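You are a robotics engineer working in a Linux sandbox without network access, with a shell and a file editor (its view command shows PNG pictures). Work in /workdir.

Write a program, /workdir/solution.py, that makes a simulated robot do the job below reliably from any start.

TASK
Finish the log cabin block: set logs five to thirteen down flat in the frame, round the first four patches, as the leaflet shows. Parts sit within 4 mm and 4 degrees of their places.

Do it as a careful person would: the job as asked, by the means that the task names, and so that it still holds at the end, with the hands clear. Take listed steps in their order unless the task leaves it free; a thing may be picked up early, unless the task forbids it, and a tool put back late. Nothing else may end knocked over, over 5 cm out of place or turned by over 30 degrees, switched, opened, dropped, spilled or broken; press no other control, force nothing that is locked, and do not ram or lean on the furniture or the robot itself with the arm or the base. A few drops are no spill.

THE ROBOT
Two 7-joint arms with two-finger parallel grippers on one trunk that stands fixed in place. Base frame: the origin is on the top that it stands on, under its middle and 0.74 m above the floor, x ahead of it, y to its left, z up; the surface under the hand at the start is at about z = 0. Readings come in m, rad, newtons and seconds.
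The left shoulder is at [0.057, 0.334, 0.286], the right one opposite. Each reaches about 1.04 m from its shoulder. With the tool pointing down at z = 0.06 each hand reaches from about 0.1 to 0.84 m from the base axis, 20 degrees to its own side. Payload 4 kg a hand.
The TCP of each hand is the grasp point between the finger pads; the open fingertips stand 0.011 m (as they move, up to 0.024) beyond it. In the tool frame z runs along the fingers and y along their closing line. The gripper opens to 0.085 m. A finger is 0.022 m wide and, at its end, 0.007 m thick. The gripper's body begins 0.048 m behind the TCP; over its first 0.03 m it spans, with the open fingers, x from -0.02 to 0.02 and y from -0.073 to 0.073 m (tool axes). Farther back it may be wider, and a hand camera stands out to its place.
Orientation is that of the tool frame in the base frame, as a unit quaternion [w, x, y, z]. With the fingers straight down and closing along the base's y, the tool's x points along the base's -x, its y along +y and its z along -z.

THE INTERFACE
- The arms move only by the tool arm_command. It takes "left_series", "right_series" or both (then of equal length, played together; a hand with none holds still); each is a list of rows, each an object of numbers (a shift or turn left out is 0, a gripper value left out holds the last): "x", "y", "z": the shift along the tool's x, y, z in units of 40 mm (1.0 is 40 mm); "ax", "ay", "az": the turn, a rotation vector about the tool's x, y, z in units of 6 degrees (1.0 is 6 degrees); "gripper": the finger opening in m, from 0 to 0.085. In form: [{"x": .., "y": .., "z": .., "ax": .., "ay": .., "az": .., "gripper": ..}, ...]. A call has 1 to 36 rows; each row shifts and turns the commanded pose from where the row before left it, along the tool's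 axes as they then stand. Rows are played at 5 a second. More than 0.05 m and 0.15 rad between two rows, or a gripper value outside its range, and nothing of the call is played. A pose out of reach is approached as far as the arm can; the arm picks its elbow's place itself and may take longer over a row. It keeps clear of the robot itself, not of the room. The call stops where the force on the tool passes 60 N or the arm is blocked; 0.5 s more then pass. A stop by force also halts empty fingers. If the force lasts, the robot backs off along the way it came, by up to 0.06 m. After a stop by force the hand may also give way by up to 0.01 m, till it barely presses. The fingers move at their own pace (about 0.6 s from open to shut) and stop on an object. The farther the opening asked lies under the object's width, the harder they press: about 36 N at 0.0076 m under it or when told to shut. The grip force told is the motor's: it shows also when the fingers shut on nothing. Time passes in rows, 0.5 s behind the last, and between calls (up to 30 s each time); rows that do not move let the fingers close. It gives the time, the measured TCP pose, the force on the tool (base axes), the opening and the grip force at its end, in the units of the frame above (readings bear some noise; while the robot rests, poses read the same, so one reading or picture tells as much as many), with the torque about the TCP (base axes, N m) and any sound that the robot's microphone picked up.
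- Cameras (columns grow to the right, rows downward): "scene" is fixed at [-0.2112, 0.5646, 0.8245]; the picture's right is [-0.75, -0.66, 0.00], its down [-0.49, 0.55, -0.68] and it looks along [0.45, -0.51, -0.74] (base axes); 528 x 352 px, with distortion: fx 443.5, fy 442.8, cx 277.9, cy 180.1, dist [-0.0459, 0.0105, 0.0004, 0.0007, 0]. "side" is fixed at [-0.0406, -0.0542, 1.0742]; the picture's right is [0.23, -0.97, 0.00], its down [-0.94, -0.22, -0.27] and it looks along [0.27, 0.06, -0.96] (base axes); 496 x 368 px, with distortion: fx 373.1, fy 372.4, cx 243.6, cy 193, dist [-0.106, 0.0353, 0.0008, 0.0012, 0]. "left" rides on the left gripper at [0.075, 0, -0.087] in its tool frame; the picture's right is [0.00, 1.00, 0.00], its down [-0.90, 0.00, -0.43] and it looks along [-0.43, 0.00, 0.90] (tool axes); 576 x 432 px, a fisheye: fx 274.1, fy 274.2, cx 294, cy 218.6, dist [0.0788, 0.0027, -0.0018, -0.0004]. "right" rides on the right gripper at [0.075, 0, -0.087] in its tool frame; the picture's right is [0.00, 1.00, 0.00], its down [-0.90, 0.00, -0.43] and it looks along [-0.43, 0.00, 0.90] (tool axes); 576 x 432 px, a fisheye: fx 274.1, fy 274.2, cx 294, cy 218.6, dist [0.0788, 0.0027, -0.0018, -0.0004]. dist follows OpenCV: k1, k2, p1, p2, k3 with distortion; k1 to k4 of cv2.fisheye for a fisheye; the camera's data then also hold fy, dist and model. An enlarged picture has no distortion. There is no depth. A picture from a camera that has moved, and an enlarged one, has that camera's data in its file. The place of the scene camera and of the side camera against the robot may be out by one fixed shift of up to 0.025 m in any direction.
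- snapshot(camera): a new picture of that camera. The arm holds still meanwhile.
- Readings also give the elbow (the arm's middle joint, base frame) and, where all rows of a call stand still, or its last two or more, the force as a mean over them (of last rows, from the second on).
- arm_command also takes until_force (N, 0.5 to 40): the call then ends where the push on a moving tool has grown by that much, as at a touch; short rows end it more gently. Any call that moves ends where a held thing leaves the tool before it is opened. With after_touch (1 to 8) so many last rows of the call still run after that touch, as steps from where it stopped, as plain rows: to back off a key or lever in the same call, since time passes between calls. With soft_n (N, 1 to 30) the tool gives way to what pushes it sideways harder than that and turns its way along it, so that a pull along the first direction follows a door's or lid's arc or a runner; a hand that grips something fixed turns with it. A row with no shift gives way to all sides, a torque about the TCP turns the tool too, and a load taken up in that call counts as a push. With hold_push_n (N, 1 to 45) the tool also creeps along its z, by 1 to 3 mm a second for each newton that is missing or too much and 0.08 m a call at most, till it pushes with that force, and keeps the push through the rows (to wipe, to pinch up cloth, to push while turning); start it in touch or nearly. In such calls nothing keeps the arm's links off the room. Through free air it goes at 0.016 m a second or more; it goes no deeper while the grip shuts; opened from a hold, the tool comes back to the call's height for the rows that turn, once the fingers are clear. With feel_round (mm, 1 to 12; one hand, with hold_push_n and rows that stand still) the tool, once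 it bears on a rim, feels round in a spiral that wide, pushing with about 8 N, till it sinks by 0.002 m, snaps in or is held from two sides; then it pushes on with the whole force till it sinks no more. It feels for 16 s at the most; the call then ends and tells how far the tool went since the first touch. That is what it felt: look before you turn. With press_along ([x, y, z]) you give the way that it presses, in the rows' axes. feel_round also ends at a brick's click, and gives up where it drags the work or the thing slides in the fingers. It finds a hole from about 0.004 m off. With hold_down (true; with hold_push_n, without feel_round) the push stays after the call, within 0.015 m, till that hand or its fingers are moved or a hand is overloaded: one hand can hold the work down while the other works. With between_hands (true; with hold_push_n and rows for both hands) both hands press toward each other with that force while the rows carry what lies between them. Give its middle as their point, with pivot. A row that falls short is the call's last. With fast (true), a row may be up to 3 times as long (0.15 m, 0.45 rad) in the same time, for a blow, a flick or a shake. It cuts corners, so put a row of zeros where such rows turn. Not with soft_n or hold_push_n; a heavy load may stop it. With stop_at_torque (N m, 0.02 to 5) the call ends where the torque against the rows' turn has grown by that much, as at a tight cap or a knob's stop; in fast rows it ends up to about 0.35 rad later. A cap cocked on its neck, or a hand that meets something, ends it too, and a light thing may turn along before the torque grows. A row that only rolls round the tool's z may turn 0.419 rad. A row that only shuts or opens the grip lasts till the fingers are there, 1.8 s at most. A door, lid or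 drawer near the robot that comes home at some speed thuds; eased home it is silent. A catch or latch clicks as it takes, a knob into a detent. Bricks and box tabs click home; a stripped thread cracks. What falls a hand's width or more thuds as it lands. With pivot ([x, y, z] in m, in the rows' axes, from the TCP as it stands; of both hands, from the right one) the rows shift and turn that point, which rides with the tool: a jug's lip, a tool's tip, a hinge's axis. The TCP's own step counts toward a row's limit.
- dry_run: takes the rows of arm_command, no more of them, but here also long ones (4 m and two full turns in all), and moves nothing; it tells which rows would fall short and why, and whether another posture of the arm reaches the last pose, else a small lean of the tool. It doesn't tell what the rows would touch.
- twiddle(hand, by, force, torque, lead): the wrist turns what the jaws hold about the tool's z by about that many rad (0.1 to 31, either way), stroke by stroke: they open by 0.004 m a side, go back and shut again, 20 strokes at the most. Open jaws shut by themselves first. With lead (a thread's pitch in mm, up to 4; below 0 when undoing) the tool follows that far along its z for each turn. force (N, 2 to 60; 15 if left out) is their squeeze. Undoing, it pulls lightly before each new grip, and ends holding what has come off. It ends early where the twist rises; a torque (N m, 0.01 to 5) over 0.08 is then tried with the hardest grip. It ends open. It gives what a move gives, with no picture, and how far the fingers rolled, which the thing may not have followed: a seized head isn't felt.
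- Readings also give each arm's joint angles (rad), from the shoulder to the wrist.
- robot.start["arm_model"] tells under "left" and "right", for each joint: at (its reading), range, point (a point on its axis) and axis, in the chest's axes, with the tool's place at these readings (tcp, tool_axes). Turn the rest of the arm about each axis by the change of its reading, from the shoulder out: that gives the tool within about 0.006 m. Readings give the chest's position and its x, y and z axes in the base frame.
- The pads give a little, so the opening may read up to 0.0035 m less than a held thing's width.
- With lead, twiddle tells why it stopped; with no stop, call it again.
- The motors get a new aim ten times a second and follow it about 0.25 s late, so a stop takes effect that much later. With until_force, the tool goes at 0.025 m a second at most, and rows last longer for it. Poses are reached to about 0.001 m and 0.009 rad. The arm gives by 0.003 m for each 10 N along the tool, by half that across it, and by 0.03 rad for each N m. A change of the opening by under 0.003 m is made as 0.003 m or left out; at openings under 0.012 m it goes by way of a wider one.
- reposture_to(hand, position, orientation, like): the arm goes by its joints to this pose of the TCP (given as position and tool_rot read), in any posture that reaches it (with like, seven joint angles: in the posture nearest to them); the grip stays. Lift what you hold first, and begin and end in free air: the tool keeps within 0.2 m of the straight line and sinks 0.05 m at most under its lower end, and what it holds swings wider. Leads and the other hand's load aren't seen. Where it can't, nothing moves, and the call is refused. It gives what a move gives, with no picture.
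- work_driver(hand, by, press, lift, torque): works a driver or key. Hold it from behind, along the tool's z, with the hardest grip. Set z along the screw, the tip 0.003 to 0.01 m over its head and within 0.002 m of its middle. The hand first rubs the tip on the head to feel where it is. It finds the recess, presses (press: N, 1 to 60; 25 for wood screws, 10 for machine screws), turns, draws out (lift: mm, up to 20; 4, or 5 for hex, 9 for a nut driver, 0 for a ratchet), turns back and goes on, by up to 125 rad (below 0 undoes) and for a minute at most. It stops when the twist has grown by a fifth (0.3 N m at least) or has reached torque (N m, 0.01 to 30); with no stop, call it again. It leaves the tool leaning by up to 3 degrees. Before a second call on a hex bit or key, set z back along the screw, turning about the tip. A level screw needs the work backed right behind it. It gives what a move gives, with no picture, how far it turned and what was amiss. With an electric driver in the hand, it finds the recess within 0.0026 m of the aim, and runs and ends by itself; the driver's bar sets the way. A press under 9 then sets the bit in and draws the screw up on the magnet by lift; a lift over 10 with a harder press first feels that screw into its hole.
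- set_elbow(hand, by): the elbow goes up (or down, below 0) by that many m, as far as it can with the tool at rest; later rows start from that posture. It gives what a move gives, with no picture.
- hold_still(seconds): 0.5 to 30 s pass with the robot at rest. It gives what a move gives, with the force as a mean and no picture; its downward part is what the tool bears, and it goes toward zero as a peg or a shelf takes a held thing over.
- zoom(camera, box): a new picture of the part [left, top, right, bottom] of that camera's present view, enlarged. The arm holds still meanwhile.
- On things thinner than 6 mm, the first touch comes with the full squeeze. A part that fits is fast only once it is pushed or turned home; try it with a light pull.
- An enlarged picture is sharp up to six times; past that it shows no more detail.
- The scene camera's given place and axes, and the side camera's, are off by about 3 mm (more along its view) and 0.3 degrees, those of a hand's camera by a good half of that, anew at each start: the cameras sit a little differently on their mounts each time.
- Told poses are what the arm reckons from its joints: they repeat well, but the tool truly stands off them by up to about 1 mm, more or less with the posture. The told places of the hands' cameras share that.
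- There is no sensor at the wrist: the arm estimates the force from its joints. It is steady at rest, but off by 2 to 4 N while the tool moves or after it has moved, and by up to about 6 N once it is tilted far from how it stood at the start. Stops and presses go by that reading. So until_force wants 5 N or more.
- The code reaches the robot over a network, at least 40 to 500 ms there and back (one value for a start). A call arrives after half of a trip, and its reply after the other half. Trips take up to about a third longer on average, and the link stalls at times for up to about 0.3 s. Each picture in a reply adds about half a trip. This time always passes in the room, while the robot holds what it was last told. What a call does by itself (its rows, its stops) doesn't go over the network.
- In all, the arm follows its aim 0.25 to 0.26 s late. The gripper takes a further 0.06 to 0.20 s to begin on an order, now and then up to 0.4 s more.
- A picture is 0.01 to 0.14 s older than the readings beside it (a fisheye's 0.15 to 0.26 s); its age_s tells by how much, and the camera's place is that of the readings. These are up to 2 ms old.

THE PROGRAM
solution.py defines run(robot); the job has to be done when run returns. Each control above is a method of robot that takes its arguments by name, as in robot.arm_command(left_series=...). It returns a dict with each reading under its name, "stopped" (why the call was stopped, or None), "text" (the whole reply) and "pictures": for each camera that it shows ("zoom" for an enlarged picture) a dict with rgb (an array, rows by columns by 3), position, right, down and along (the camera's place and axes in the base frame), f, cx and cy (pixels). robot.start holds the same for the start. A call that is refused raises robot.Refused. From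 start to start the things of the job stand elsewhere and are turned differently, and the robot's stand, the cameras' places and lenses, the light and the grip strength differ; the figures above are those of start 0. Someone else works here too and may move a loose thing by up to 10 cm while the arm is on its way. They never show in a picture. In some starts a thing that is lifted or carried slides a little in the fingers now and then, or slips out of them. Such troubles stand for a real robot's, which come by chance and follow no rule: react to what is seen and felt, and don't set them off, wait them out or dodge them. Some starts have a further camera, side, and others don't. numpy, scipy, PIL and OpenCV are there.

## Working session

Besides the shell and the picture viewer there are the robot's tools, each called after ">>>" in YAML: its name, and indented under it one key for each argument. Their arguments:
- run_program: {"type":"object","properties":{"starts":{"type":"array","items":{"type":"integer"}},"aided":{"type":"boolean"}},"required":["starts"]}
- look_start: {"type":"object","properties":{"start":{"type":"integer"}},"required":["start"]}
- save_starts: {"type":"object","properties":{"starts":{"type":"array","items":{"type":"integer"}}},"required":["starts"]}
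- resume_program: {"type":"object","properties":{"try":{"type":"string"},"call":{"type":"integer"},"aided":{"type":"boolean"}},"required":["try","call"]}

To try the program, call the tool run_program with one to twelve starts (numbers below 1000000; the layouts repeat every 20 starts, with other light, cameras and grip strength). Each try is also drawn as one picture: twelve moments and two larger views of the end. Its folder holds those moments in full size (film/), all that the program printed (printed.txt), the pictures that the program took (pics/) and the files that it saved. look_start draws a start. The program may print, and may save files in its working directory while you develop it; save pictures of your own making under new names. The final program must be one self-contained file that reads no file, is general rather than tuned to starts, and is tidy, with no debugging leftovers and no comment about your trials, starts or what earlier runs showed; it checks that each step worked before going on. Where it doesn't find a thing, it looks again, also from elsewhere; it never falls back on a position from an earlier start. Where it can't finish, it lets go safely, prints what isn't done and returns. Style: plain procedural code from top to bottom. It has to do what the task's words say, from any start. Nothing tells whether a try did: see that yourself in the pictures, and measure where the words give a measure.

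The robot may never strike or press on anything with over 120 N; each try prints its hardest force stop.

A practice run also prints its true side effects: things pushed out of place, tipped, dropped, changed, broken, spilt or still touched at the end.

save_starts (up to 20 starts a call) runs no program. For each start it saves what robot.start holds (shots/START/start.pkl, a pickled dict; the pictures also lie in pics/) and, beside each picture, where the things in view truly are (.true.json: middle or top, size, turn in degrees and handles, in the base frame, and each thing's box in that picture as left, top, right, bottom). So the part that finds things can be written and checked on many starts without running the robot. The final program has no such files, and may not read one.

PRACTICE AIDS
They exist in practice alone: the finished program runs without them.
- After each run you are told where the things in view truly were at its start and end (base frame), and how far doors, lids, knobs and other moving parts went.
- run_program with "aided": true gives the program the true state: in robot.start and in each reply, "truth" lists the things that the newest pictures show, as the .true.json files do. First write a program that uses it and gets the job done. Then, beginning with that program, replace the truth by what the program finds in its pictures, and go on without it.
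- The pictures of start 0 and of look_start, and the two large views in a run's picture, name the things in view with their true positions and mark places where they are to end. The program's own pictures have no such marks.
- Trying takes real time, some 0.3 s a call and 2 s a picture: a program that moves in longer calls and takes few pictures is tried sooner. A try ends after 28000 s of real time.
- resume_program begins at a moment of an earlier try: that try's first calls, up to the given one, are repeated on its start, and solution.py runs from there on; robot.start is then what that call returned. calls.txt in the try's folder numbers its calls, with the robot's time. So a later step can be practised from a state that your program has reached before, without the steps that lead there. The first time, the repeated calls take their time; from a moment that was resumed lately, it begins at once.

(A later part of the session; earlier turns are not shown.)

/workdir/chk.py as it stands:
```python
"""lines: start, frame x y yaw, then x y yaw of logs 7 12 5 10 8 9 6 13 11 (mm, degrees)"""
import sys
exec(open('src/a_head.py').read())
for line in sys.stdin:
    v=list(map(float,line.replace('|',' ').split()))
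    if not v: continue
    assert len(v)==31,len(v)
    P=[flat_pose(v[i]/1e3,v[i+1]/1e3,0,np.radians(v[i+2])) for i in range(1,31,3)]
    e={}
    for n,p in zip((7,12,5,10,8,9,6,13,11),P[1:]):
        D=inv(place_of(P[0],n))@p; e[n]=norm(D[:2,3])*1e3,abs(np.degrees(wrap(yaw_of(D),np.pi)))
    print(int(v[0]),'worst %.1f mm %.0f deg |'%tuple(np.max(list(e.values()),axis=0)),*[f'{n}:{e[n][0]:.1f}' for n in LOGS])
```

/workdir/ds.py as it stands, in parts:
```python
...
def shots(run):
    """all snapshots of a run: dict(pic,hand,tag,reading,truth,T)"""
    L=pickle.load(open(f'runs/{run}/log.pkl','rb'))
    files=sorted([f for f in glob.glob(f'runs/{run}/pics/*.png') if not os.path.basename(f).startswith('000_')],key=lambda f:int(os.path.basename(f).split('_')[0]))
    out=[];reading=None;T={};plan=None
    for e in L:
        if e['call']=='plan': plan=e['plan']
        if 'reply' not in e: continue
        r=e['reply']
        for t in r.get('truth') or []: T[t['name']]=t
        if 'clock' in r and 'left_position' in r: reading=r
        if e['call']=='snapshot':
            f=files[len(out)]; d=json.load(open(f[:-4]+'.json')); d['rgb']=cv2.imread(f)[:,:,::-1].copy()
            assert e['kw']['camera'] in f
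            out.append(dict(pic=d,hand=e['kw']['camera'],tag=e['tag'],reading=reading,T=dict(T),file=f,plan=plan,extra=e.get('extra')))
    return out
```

View /workdir/v/a.png

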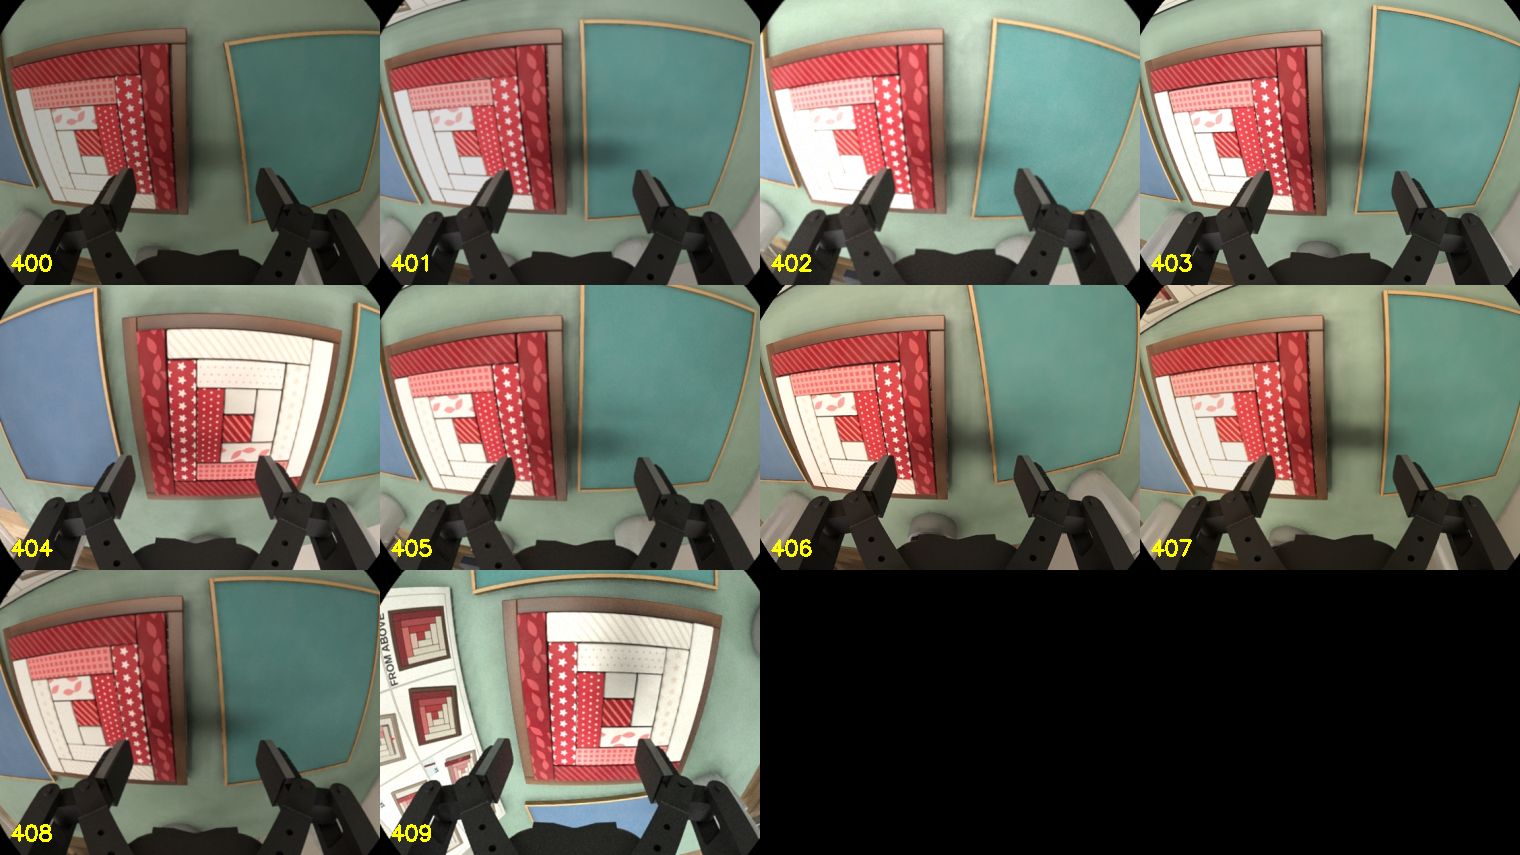

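>>> run_program:
  starts: [410,411,412,413,414,415,416,417,418,419]

```text
start 410: the program ran to its end; ended at 804 s after 374 calls; force stops 0; side effects: none; picture: runs/032_start410/film.png
truly, at the start (base frame, m): block frame middle [0.356, -0.132, 0.017], turned -89.0 degrees; pale flowered log middle [0.138, 0.172, 0.008], turned 86.0 degrees; dark striped log middle [0.286, 0.161, 0.016], turned -88.0 degrees; dotted log middle [0.34, 0.116, 0.016], turned -94.0 degrees; pale striped log middle [0.41, 0.168, 0.016], turned -89.0 degrees; checked log middle [0.472, 0.163, 0.016], turned -86.0 degrees; flowered log middle [0.085, -0.155, 0.008], turned 75.0 degrees; pale dotted log middle [0.318, -0.426, 0.016], turned -91.0 degrees; dark leafy log middle [0.38, -0.434, 0.016], turned -89.0 degrees; plain log middle [0.442, -0.426, 0.016], turned -92.0 degrees; log cabin leaflet middle [0.629, -0.13, 0.133], turned -90.0 degrees; teal log tray middle [0.349, -0.43, 0.006], turned -90.0 degrees; blue log tray middle [0.348, 0.161, 0.006], turned -87.0 degrees
truly, at the end (base frame, m): block frame middle [0.356, -0.132, 0.017], turned -89.0 degrees; pale flowered log middle [0.339, -0.066, 0.026], turned 1.0 degrees; dark striped log middle [0.454, -0.115, 0.026], turned -89.0 degrees; dotted log middle [0.356, -0.167, 0.026], turned -179.0 degrees; pale striped log middle [0.257, -0.134, 0.026], turned -89.0 degrees; checked log middle [0.422, -0.116, 0.026], turned -89.0 degrees; flowered log middle [0.356, -0.199, 0.026], turned -179.0 degrees; pale dotted log middle [0.29, -0.133, 0.026], turned -89.0 degrees; dark leafy log middle [0.356, -0.231, 0.026], turned 1.0 degrees; plain log middle [0.338, -0.035, 0.026], turned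 1.0 degrees

start 411: the program ran to its end; ended at 872 s after 391 calls; force stops 0; side effects: none; picture: runs/032_start411/film.png
truly, at the start (base frame, m): block frame middle [0.357, -0.029, 0.017], turned -82.0 degrees; pale flowered log middle [0.442, 0.289, 0.016], turned -100.0 degrees; dark striped log middle [0.318, 0.332, 0.016], turned -90.0 degrees; dotted log middle [0.38, 0.325, 0.016], turned -88.0 degrees; pale striped log middle [0.143, 0.265, 0.008], turned 89.0 degrees; checked log middle [0.504, 0.329, 0.016], turned -88.0 degrees; flowered log middle [0.125, -0.108, 0.008], turned -66.0 degrees; pale dotted log middle [0.318, -0.326, 0.016], turned -91.0 degrees; dark leafy log middle [0.38, -0.334, 0.016], turned -90.0 degrees; plain log middle [0.442, -0.326, 0.016], turned -92.0 degrees; blue log tray middle [0.38, 0.329, 0.006], turned -89.0 degrees; log cabin leaflet middle [0.631, -0.038, 0.133], turned -90.0 degrees; teal log tray middle [0.349, -0.33, 0.006], turned -90.0 degrees
truly, at the end (base frame, m): block frame middle [0.357, -0.029, 0.017], turned -82.0 degrees; pale flowered log middle [0.332, 0.035, 0.026], turned -172.0 degrees; dark striped log middle [0.452, 0.001, 0.026], turned -82.0 degrees; dotted log middle [0.361, -0.062, 0.026], turned -172.0 degrees; pale striped log middle [0.26, -0.043, 0.026], turned 98.0 degrees; checked log middle [0.42, -0.004, 0.026], turned -82.0 degrees; flowered log middle [0.366, -0.094, 0.026], turned 8.0 degrees; pale dotted log middle [0.291, -0.038, 0.026], turned -82.0 degrees; dark leafy log middle [0.371, -0.126, 0.026], turned 8.0 degrees; plain log middle [0.327, 0.067, 0.026], turned 8.0 degrees
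log 12 did not come up

start 412: the program ran to its end; ended at 827 s after 374 calls; force stops 0; side effects: none; picture: runs/032_start412/film.png
truly, at the start (base frame, m): block frame middle [0.37, -0.126, 0.017], turned 93.0 degrees; pale flowered log middle [0.049, 0.161, 0.008], turned -116.0 degrees; dark striped log middle [0.287, 0.174, 0.016], turned -91.0 degrees; dotted log middle [0.349, 0.166, 0.016], turned -89.0 degrees; pale striped log middle [0.411, 0.174, 0.016], turned -92.0 degrees; checked log middle [0.473, 0.166, 0.016], turned -89.0 degrees; flowered log middle [0.247, -0.427, 0.016], turned 85.0 degrees; pale dotted log middle [0.295, -0.45, 0.016], turned -101.0 degrees; dark leafy log middle [0.355, -0.468, 0.016], turned -99.0 degrees; plain log middle [0.418, -0.471, 0.016], turned -102.0 degrees; blue log tray middle [0.349, 0.17, 0.006], turned -90.0 degrees; teal log tray middle [0.325, -0.459, 0.006], turned -100.0 degrees; log cabin leaflet middle [0.629, -0.147, 0.133], turned -89.0 degrees
truly, at the end (base frame, m): block frame middle [0.37, -0.126, 0.017], turned 93.0 degrees; pale flowered log middle [0.39, -0.192, 0.026], turned -177.0 degrees; dark striped log middle [0.272, -0.147, 0.026], turned -87.0 degrees; dotted log middle [0.368, -0.092, 0.026], turned -177.0 degrees; pale striped log middle [0.468, -0.122, 0.026], turned -87.0 degrees; checked log middle [0.304, -0.146, 0.026], turned -87.0 degrees; flowered log middle [0.367, -0.06, 0.026], turned -177.0 degrees; pale dotted log middle [0.437, -0.123, 0.026], turned -87.0 degrees; dark leafy log middle [0.364, -0.028, 0.026], turned 3.0 degrees; plain log middle [0.391, -0.224, 0.026], turned 3.0 degrees

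start 413: the program ran to its end; ended at 851 s after 372 calls; force stops 0; side effects: none; picture: runs/032_start413/film.png
truly, at the start (base frame, m): block frame middle [0.298, -0.037, 0.017], turned -86.0 degrees; pale flowered log middle [0.093, 0.206, 0.008], turned 41.0 degrees; dark striped log middle [0.287, 0.274, 0.016], turned -91.0 degrees; dotted log middle [0.349, 0.266, 0.016], turned -89.0 degrees; pale striped log middle [0.411, 0.274, 0.016], turned -92.0 degrees; checked log middle [0.473, 0.266, 0.016], turned -89.0 degrees; flowered log middle [0.246, -0.373, 0.016], turned -88.0 degrees; pale dotted log middle [0.308, -0.365, 0.016], turned -91.0 degrees; dark leafy log middle [0.37, -0.372, 0.016], turned -89.0 degrees; plain log middle [0.444, -0.379, 0.016], turned 74.0 degrees; log cabin leaflet middle [0.628, -0.058, 0.133], turned -87.0 degrees; blue log tray middle [0.349, 0.27, 0.006], turned -90.0 degrees; teal log tray middle [0.339, -0.368, 0.006], turned -90.0 degrees
truly, at the end (base frame, m): block frame middle [0.298, -0.037, 0.017], turned -86.0 degrees; pale flowered log middle [0.276, 0.028, 0.026], turned 4.0 degrees; dark striped log middle [0.395, -0.013, 0.026], turned -85.0 degrees; dotted log middle [0.3, -0.071, 0.026], turned -176.0 degrees; pale striped log middle [0.199, -0.044, 0.026], turned -86.0 degrees; checked log middle [0.364, -0.016, 0.026], turned -86.0 degrees; flowered log middle [0.302, -0.103, 0.026], turned 4.0 degrees; pale dotted log middle [0.231, -0.042, 0.026], turned -86.0 degrees; dark leafy log middle [0.305, -0.135, 0.026], turned 4.0 degrees; plain log middle [0.275, 0.061, 0.026], turned -175.0 degrees

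start 414: the program ran to its end; ended at 987 s after 467 calls; force stops 0; side effects: none; picture: runs/032_start414/film.png
truly, at the start (base frame, m): block frame middle [0.368, -0.07, 0.017], turned -95.0 degrees; pale flowered log middle [0.11, 0.037, 0.008], turned 108.0 degrees; dark striped log middle [0.287, 0.224, 0.016], turned -91.0 degrees; dotted log middle [0.349, 0.216, 0.016], turned -89.0 degrees; pale striped log middle [0.411, 0.224, 0.016], turned -92.0 degrees; checked log middle [0.473, 0.216, 0.016], turned -89.0 degrees; flowered log middle [0.256, -0.37, 0.016], turned -92.0 degrees; pale dotted log middle [0.319, -0.366, 0.016], turned -95.0 degrees; dark leafy log middle [0.38, -0.378, 0.016], turned -93.0 degrees; plain log middle [0.442, -0.374, 0.016], turned -96.0 degrees; blue log tray middle [0.349, 0.22, 0.006], turned -90.0 degrees; log cabin leaflet middle [0.63, -0.076, 0.133], turned -91.0 degrees; teal log tray middle [0.349, -0.372, 0.006], turned -94.0 degrees
truly, at the end (base frame, m): block frame middle [0.368, -0.07, 0.017], turned -95.0 degrees; pale flowered log middle [0.358, -0.002, 0.026], turned 174.0 degrees; dark striped log middle [0.467, -0.063, 0.026], turned -95.0 degrees; dotted log middle [0.365, -0.104, 0.026], turned 175.0 degrees; pale striped log middle [0.27, -0.06, 0.026], turned -96.0 degrees; checked log middle [0.435, -0.061, 0.026], turned -95.0 degrees; flowered log middle [0.36, -0.136, 0.026], turned -5.0 degrees; pale dotted log middle [0.301, -0.064, 0.026], turned -96.0 degrees; dark leafy log middle [0.359, -0.167, 0.026], turned -5.0 degrees; plain log middle [0.36, 0.029, 0.026], turned -6.0 degrees
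log 7 was moved

start 415: the program ran to its end; ended at 891 s after 372 calls; force stops 0; side effects: none; picture: runs/032_start415/film.png
truly, at the start (base frame, m): block frame middle [0.311, -0.122, 0.017], turned -92.0 degrees; pale flowered log middle [0.087, 0.197, 0.008], turned -103.0 degrees; dark striped log middle [0.287, 0.174, 0.016], turned -91.0 degrees; dotted log middle [0.349, 0.166, 0.016], turned -90.0 degrees; pale striped log middle [0.411, 0.174, 0.016], turned -92.0 degrees; checked log middle [0.573, 0.14, 0.008], turned -18.0 degrees; flowered log middle [0.236, -0.449, 0.016], turned -80.0 degrees; pale dotted log middle [0.296, -0.432, 0.016], turned -83.0 degrees; dark leafy log middle [0.359, -0.431, 0.016], turned -81.0 degrees; plain log middle [0.419, -0.415, 0.016], turned -84.0 degrees; log cabin leaflet middle [0.63, -0.121, 0.133], turned -91.0 degrees; teal log tray middle [0.328, -0.432, 0.006], turned -82.0 degrees; blue log tray middle [0.349, 0.17, 0.006], turned -90.0 degrees
truly, at the end (base frame, m): block frame middle [0.311, -0.122, 0.017], turned -92.0 degrees; pale flowered log middle [0.298, -0.054, 0.026], turned 178.0 degrees; dark striped log middle [0.411, -0.109, 0.026], turned -92.0 degrees; dotted log middle [0.31, -0.156, 0.026], turned 178.0 degrees; pale striped log middle [0.213, -0.118, 0.026], turned -92.0 degrees; checked log middle [0.379, -0.108, 0.026], turned 88.0 degrees; flowered log middle [0.31, -0.188, 0.026], turned -1.0 degrees; pale dotted log middle [0.245, -0.12, 0.026], turned -92.0 degrees; dark leafy log middle [0.308, -0.219, 0.026], turned -2.0 degrees; plain log middle [0.299, -0.023, 0.026], turned -2.0 degrees

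start 416: the program ran to its end; ended at 869 s after 425 calls; force stops 0; side effects: none; picture: runs/032_start416/film.png
truly, at the start (base frame, m): block frame middle [0.368, -0.028, 0.017], turned -94.0 degrees; pale flowered log middle [0.211, 0.257, 0.016], turned -86.0 degrees; dark striped log middle [0.272, 0.268, 0.016], turned -89.0 degrees; dotted log middle [0.332, 0.306, 0.016], turned 94.0 degrees; pale striped log middle [0.395, 0.204, 0.016], turned 16.0 degrees; checked log middle [0.554, 0.343, 0.008], turned -108.0 degrees; flowered log middle [0.233, -0.352, 0.016], turned -92.0 degrees; pale dotted log middle [0.295, -0.348, 0.016], turned -95.0 degrees; dark leafy log middle [0.357, -0.36, 0.016], turned -93.0 degrees; plain log middle [0.419, -0.356, 0.016], turned -96.0 degrees; teal log tray middle [0.326, -0.354, 0.006], turned -94.0 degrees; log cabin leaflet middle [0.63, -0.053, 0.133], turned -90.0 degrees; blue log tray middle [0.334, 0.266, 0.006], turned -88.0 degrees
truly, at the end (base frame, m): block frame middle [0.368, -0.028, 0.017], turned -94.0 degrees; pale flowered log middle [0.358, 0.04, 0.026], turned 176.0 degrees; dark striped log middle [0.468, -0.018, 0.026], turned -94.0 degrees; dotted log middle [0.366, -0.062, 0.026], turned -4.0 degrees; pale striped log middle [0.271, -0.02, 0.026], turned -94.0 degrees; checked log middle [0.436, -0.016, 0.026], turned -93.0 degrees; flowered log middle [0.364, -0.094, 0.026], turned -4.0 degrees; pale dotted log middle [0.302, -0.023, 0.026], turned -94.0 degrees; dark leafy log middle [0.362, -0.125, 0.026], turned -4.0 degrees; plain log middle [0.359, 0.072, 0.026], turned -4.0 degrees
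log 9 was moved
log 9 did not get to its place
log 10 was pushed out of its place

start 417: the program ran to its end; ended at 890 s after 375 calls; force stops 0; side effects: none; picture: runs/032_start417/film.png
truly, at the start (base frame, m): block frame middle [0.349, -0.043, 0.017], turned -89.0 degrees; pale flowered log middle [0.164, 0.182, 0.008], turned 78.0 degrees; dark striped log middle [0.287, 0.295, 0.016], turned -90.0 degrees; dotted log middle [0.349, 0.288, 0.016], turned -89.0 degrees; pale striped log middle [0.434, 0.255, 0.016], turned 102.0 degrees; checked log middle [0.236, 0.267, 0.016], turned -93.0 degrees; flowered log middle [0.245, -0.338, 0.016], turned -102.0 degrees; pale dotted log middle [0.307, -0.345, 0.016], turned -104.0 degrees; dark leafy log middle [0.366, -0.367, 0.016], turned -103.0 degrees; plain log middle [0.428, -0.373, 0.016], turned -105.0 degrees; teal log tray middle [0.336, -0.356, 0.006], turned -103.0 degrees; blue log tray middle [0.349, 0.292, 0.006], turned -89.0 degrees; log cabin leaflet middle [0.629, -0.03, 0.133], turned -90.0 degrees
truly, at the end (base frame, m): block frame middle [0.349, -0.043, 0.017], turned -89.0 degrees; pale flowered log middle [0.332, 0.024, 0.026], turned 1.0 degrees; dark striped log middle [0.447, -0.026, 0.026], turned -89.0 degrees; dotted log middle [0.35, -0.078, 0.026], turned -179.0 degrees; pale striped log middle [0.251, -0.046, 0.026], turned 91.0 degrees; checked log middle [0.415, -0.027, 0.026], turned -89.0 degrees; flowered log middle [0.35, -0.111, 0.026], turned 1.0 degrees; pale dotted log middle [0.283, -0.044, 0.026], turned -89.0 degrees; dark leafy log middle [0.35, -0.142, 0.026], turned 1.0 degrees; plain log middle [0.331, 0.055, 0.026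], turned 1.0 degrees

start 418: the program ran to its end; ended at 1030 s after 473 calls; force stops 0; side effects: none; picture: runs/032_start418/film.png
truly, at the start (base frame, m): block frame middle [0.349, -0.113, 0.017], turned -90.0 degrees; pale flowered log middle [0.091, 0.187, 0.008], turned -108.0 degrees; dark striped log middle [0.287, 0.174, 0.016], turned -91.0 degrees; dotted log middle [0.349, 0.166, 0.016], turned -89.0 degrees; pale striped log middle [0.411, 0.174, 0.016], turned -92.0 degrees; checked log middle [0.473, 0.166, 0.016], turned -89.0 degrees; flowered log middle [0.246, -0.432, 0.016], turned -86.0 degrees; pale dotted log middle [0.307, -0.42, 0.016], turned -88.0 degrees; dark leafy log middle [0.37, -0.425, 0.016], turned -87.0 degrees; plain log middle [0.431, -0.414, 0.016], turned -89.0 degrees; teal log tray middle [0.339, -0.423, 0.006], turned -87.0 degrees; log cabin leaflet middle [0.632, -0.127, 0.133], turned -89.0 degrees; blue log tray middle [0.349, 0.17, 0.006], turned -90.0 degrees
truly, at the end (base frame, m): block frame middle [0.349, -0.113, 0.017], turned -90.0 degrees; pale flowered log middle [0.334, -0.047, 0.026], turned -180.0 degrees; dark striped log middle [0.448, -0.097, 0.026], turned -90.0 degrees; dotted log middle [0.35, -0.149, 0.026], turned -180.0 degrees; pale striped log middle [0.251, -0.113, 0.026], turned -90.0 degrees; checked log middle [0.416, -0.098, 0.026], turned -90.0 degrees; flowered log middle [0.349, -0.18, 0.026], turned 0.0 degrees; pale dotted log middle [0.283, -0.114, 0.026], turned -90.0 degrees; dark leafy log middle [0.349, -0.213, 0.026], turned 0.0 degrees; plain log middle [0.332, -0.015, 0.026], turned 0.0 degrees
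log 8 did not come up
log 12 did not come up
log 13 did not lie still

start 419: the program ran to its end; ended at 901 s after 377 calls; force stops 0; side effects: none; picture: runs/032_start419/film.png
truly, at the start (base frame, m): block frame middle [0.366, -0.036, 0.017], turned -95.0 degrees; pale flowered log middle [0.076, 0.168, 0.008], turned -123.0 degrees; dark striped log middle [0.243, 0.261, 0.016], turned 106.0 degrees; dotted log middle [0.349, 0.266, 0.016], turned -90.0 degrees; pale striped log middle [0.411, 0.274, 0.016], turned -92.0 degrees; checked log middle [0.468, 0.316, 0.016], turned 99.0 degrees; flowered log middle [0.235, -0.387, 0.016], turned -81.0 degrees; pale dotted log middle [0.295, -0.371, 0.016], turned -83.0 degrees; dark leafy log middle [0.357, -0.37, 0.016], turned -82.0 degrees; plain log middle [0.418, -0.354, 0.016], turned -84.0 degrees; log cabin leaflet middle [0.625, -0.05, 0.133], turned -91.0 degrees; blue log tray middle [0.349, 0.27, 0.006], turned -90.0 degrees; teal log tray middle [0.326, -0.371, 0.006], turned -82.0 degrees
truly, at the end (base frame, m): block frame middle [0.366, -0.036, 0.017], turned -95.0 degrees; pale flowered log middle [0.355, 0.031, 0.026], turned 175.0 degrees; dark striped log middle [0.465, -0.028, 0.026], turned 85.0 degrees; dotted log middle [0.362, -0.071, 0.026], turned 175.0 degrees; pale striped log middle [0.268, -0.028, 0.026], turned -95.0 degrees; checked log middle [0.433, -0.025, 0.026], turned 85.0 degrees; flowered log middle [0.36, -0.103, 0.026], turned -5.0 degrees; pale dotted log middle [0.3, -0.031, 0.026], turned -95.0 degrees; dark leafy log middle [0.357, -0.134, 0.026], turned -5.0 degrees; plain log middle [0.358, 0.063, 0.026], turned -5.0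 degrees
```

```bash
cd /workdir && python3 chk.py <<'E'
410 356 -132 -89|339 -66 1|454 -115 -89|356 -167 -179|257 -134 -89|422 -116 -89|356 -199 -179|290 -133 -89|356 -231 1|338 -35 1
411 357 -29 -82|332 35 -172|452 1 -82|361 -62 -172|260 -43 98|420 -4 -82|366 -94 8|291 -38 -82|371 -126 8|327 67 8
412 370 -126 93|390 -192 -177|272 -147 -87|368 -92 -177|468 -122 -87|304 -146 -87|367 -60 -177|437 -123 -87|364 -28 3|391 -224 3
413 298 -37 -86|276 28 4|395 -13 -85|300 -71 -176|199 -44 -86|364 -16 -86|302 -103 4|231 -42 -86|305 -135 4|275 61 -175
414 368 -70 -95|358 -2 174|467 -63 -95|365 -104 175|270 -60 -96|435 -61 -95|360 -136 -5|301 -64 -96|359 -167 -5|360 29 -6
415 311 -122 -92|298 -54 178|411 -109 -92|310 -156 178|213 -118 -92|379 -108 88|310 -188 -1|245 -120 -92|308 -219 -2|299 -23 -2
416 368 -28 -94|358 40 176|468 -18 -94|366 -62 -4|271 -20 -94|436 -16 -93|364 -94 -4|302 -23 -94|362 -125 -4|359 72 -4
417 349 -43 -89|332 24 1|447 -26 -89|350 -78 -179|251 -46 91|415 -27 -89|350 -111 1|283 -44 -89|350 -142 1|331 55 1
418 349 -113 -90|334 -47 -180|448 -97 -90|350 -149 -180|251 -113 -90|416 -98 -90|349 -180 0|283 -114 -90|349 -213 0|332 -15 0
419 366 -36 -95|355 31 175|465 -28 85|362 -71 175|268 -28 -95|433 -25 85|360 -103 -5|300 -31 -95|357 -134 -5|358 63 -5
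E
python3 - <<'E'
import cv2,numpy as np,glob,os
ims=[]
for s in range(410,420):
    f=sorted(glob.glob(f'/workdir/runs/032_start{s}/pics/*.png'),key=lambda f:int(os.path.basename(f).split('_')[0]))[-1]
    t=cv2.resize(cv2.imread(f),None,fx=0.66,fy=0.66,interpolation=cv2.INTER_AREA); cv2.putText(t,str(s),(10,270),0,0.7,(0,255,255),2); ims.append(t)
ims+= [ims[0]*0]*2
cv2.imwrite('/workdir/v/a.png',np.vstack([np.hstack(ims[i:i+4]) for i in range(0,12,4)]))
E
ls runs/032_start418/pics | grep png | wc -l; ls runs/032_start418/pics | head -12; md5sum solution.py runs/032_start418/solution.py
```

```text
410 worst 1.8 mm 0 deg | 5:0.6 6:0.7 7:0.4 8:1.1 9:1.2 10:0.7 11:1.2 12:0.6 13:1.8
411 worst 1.8 mm 0 deg | 5:1.8 6:0.3 7:0.2 8:0.8 9:1.1 10:0.5 11:1.0 12:0.6 13:0.5
412 worst 1.2 mm 0 deg | 5:0.9 6:0.6 7:0.7 8:0.7 9:0.8 10:1.2 11:0.6 12:0.6 13:0.9
413 worst 1.5 mm 1 deg | 5:0.9 6:0.6 7:1.5 8:0.8 9:0.8 10:0.9 11:1.0 12:1.3 13:0.2
414 worst 2.2 mm 1 deg | 5:0.8 6:0.6 7:0.2 8:1.3 9:2.2 10:1.4 11:0.8 12:0.5 13:1.1
415 worst 1.5 mm 1 deg | 5:0.9 6:0.7 7:1.0 8:0.9 9:1.5 10:0.7 11:0.5 12:1.2 13:1.4
416 worst 1.6 mm 1 deg | 5:0.9 6:0.6 7:1.3 8:0.9 9:0.8 10:1.6 11:0.7 12:1.2 13:1.4
417 worst 1.3 mm 0 deg | 5:0.4 6:0.7 7:0.6 8:1.1 9:1.3 10:1.3 11:0.4 12:0.6 13:0.9
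418 worst 1.6 mm 0 deg | 5:1.5 6:1.2 7:1.1 8:0.9 9:0.3 10:0.4 11:1.2 12:0.6 13:1.6
419 worst 1.3 mm 0 deg | 5:1.0 6:0.9 7:1.3 8:1.3 9:0.6 10:0.6 11:0.8 12:0.8 13:0.4
97
000_left.json
000_left.png
000_right.json
000_right.png
000_scene.json
000_scene.png
000_side.json
000_side.png
008_left.json
008_left.png
010_right.json
010_right.png
4bbac1d703f7611751f0aebf9741f8ab  solution.py
4bbac1d703f7611751f0aebf9741f8ab  runs/032_start418/solution.py
```

View /workdir/v/a.png

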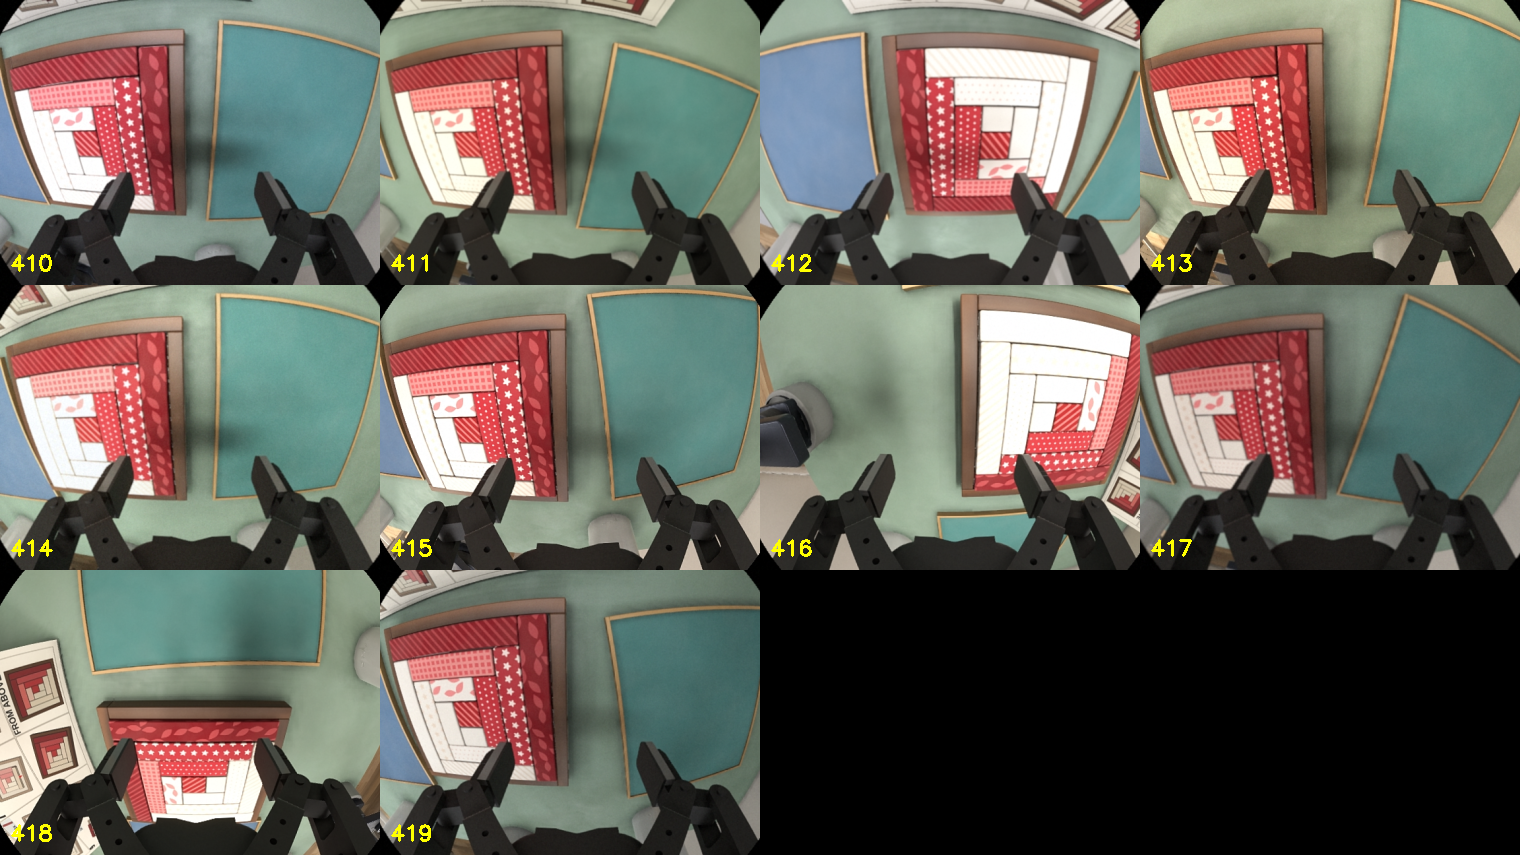

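```bash
cd /workdir && cat > seq.py <<'E'
import cv2,numpy as np,glob,os,sys
run,a,b=sys.argv[1],int(sys.argv[2]),int(sys.argv[3]); sc=float(sys.argv[4]) if len(sys.argv)>4 else 0.55; cols=int(1600/(576*sc))
fs=[f for f in sorted(glob.glob(f'runs/{run}/pics/*.png'),key=lambda f:int(os.path.basename(f).split('_')[0])) if a<=int(os.path.basename(f).split('_')[0])<=b]
ims=[]
for f in fs:
    t=cv2.resize(cv2.imread(f),(int(576*sc),int(432*sc)),interpolation=cv2.INTER_AREA); cv2.putText(t,os.path.basename(f)[:-4],(5,t.shape[0]-8),0,0.5,(0,255,255),1); ims.append(t)
while len(ims)%cols: ims.append(ims[0]*0)
cv2.imwrite('v/a.png',np.vstack([np.hstack(ims[i:i+cols]) for i in range(0,len(ims),cols)])); print(len(fs))
E
ls runs/032_start418/pics/*.png | tail -1; python3 seq.py 032_start418 440 600
```

```text
runs/032_start418/pics/514_right.png
14
```

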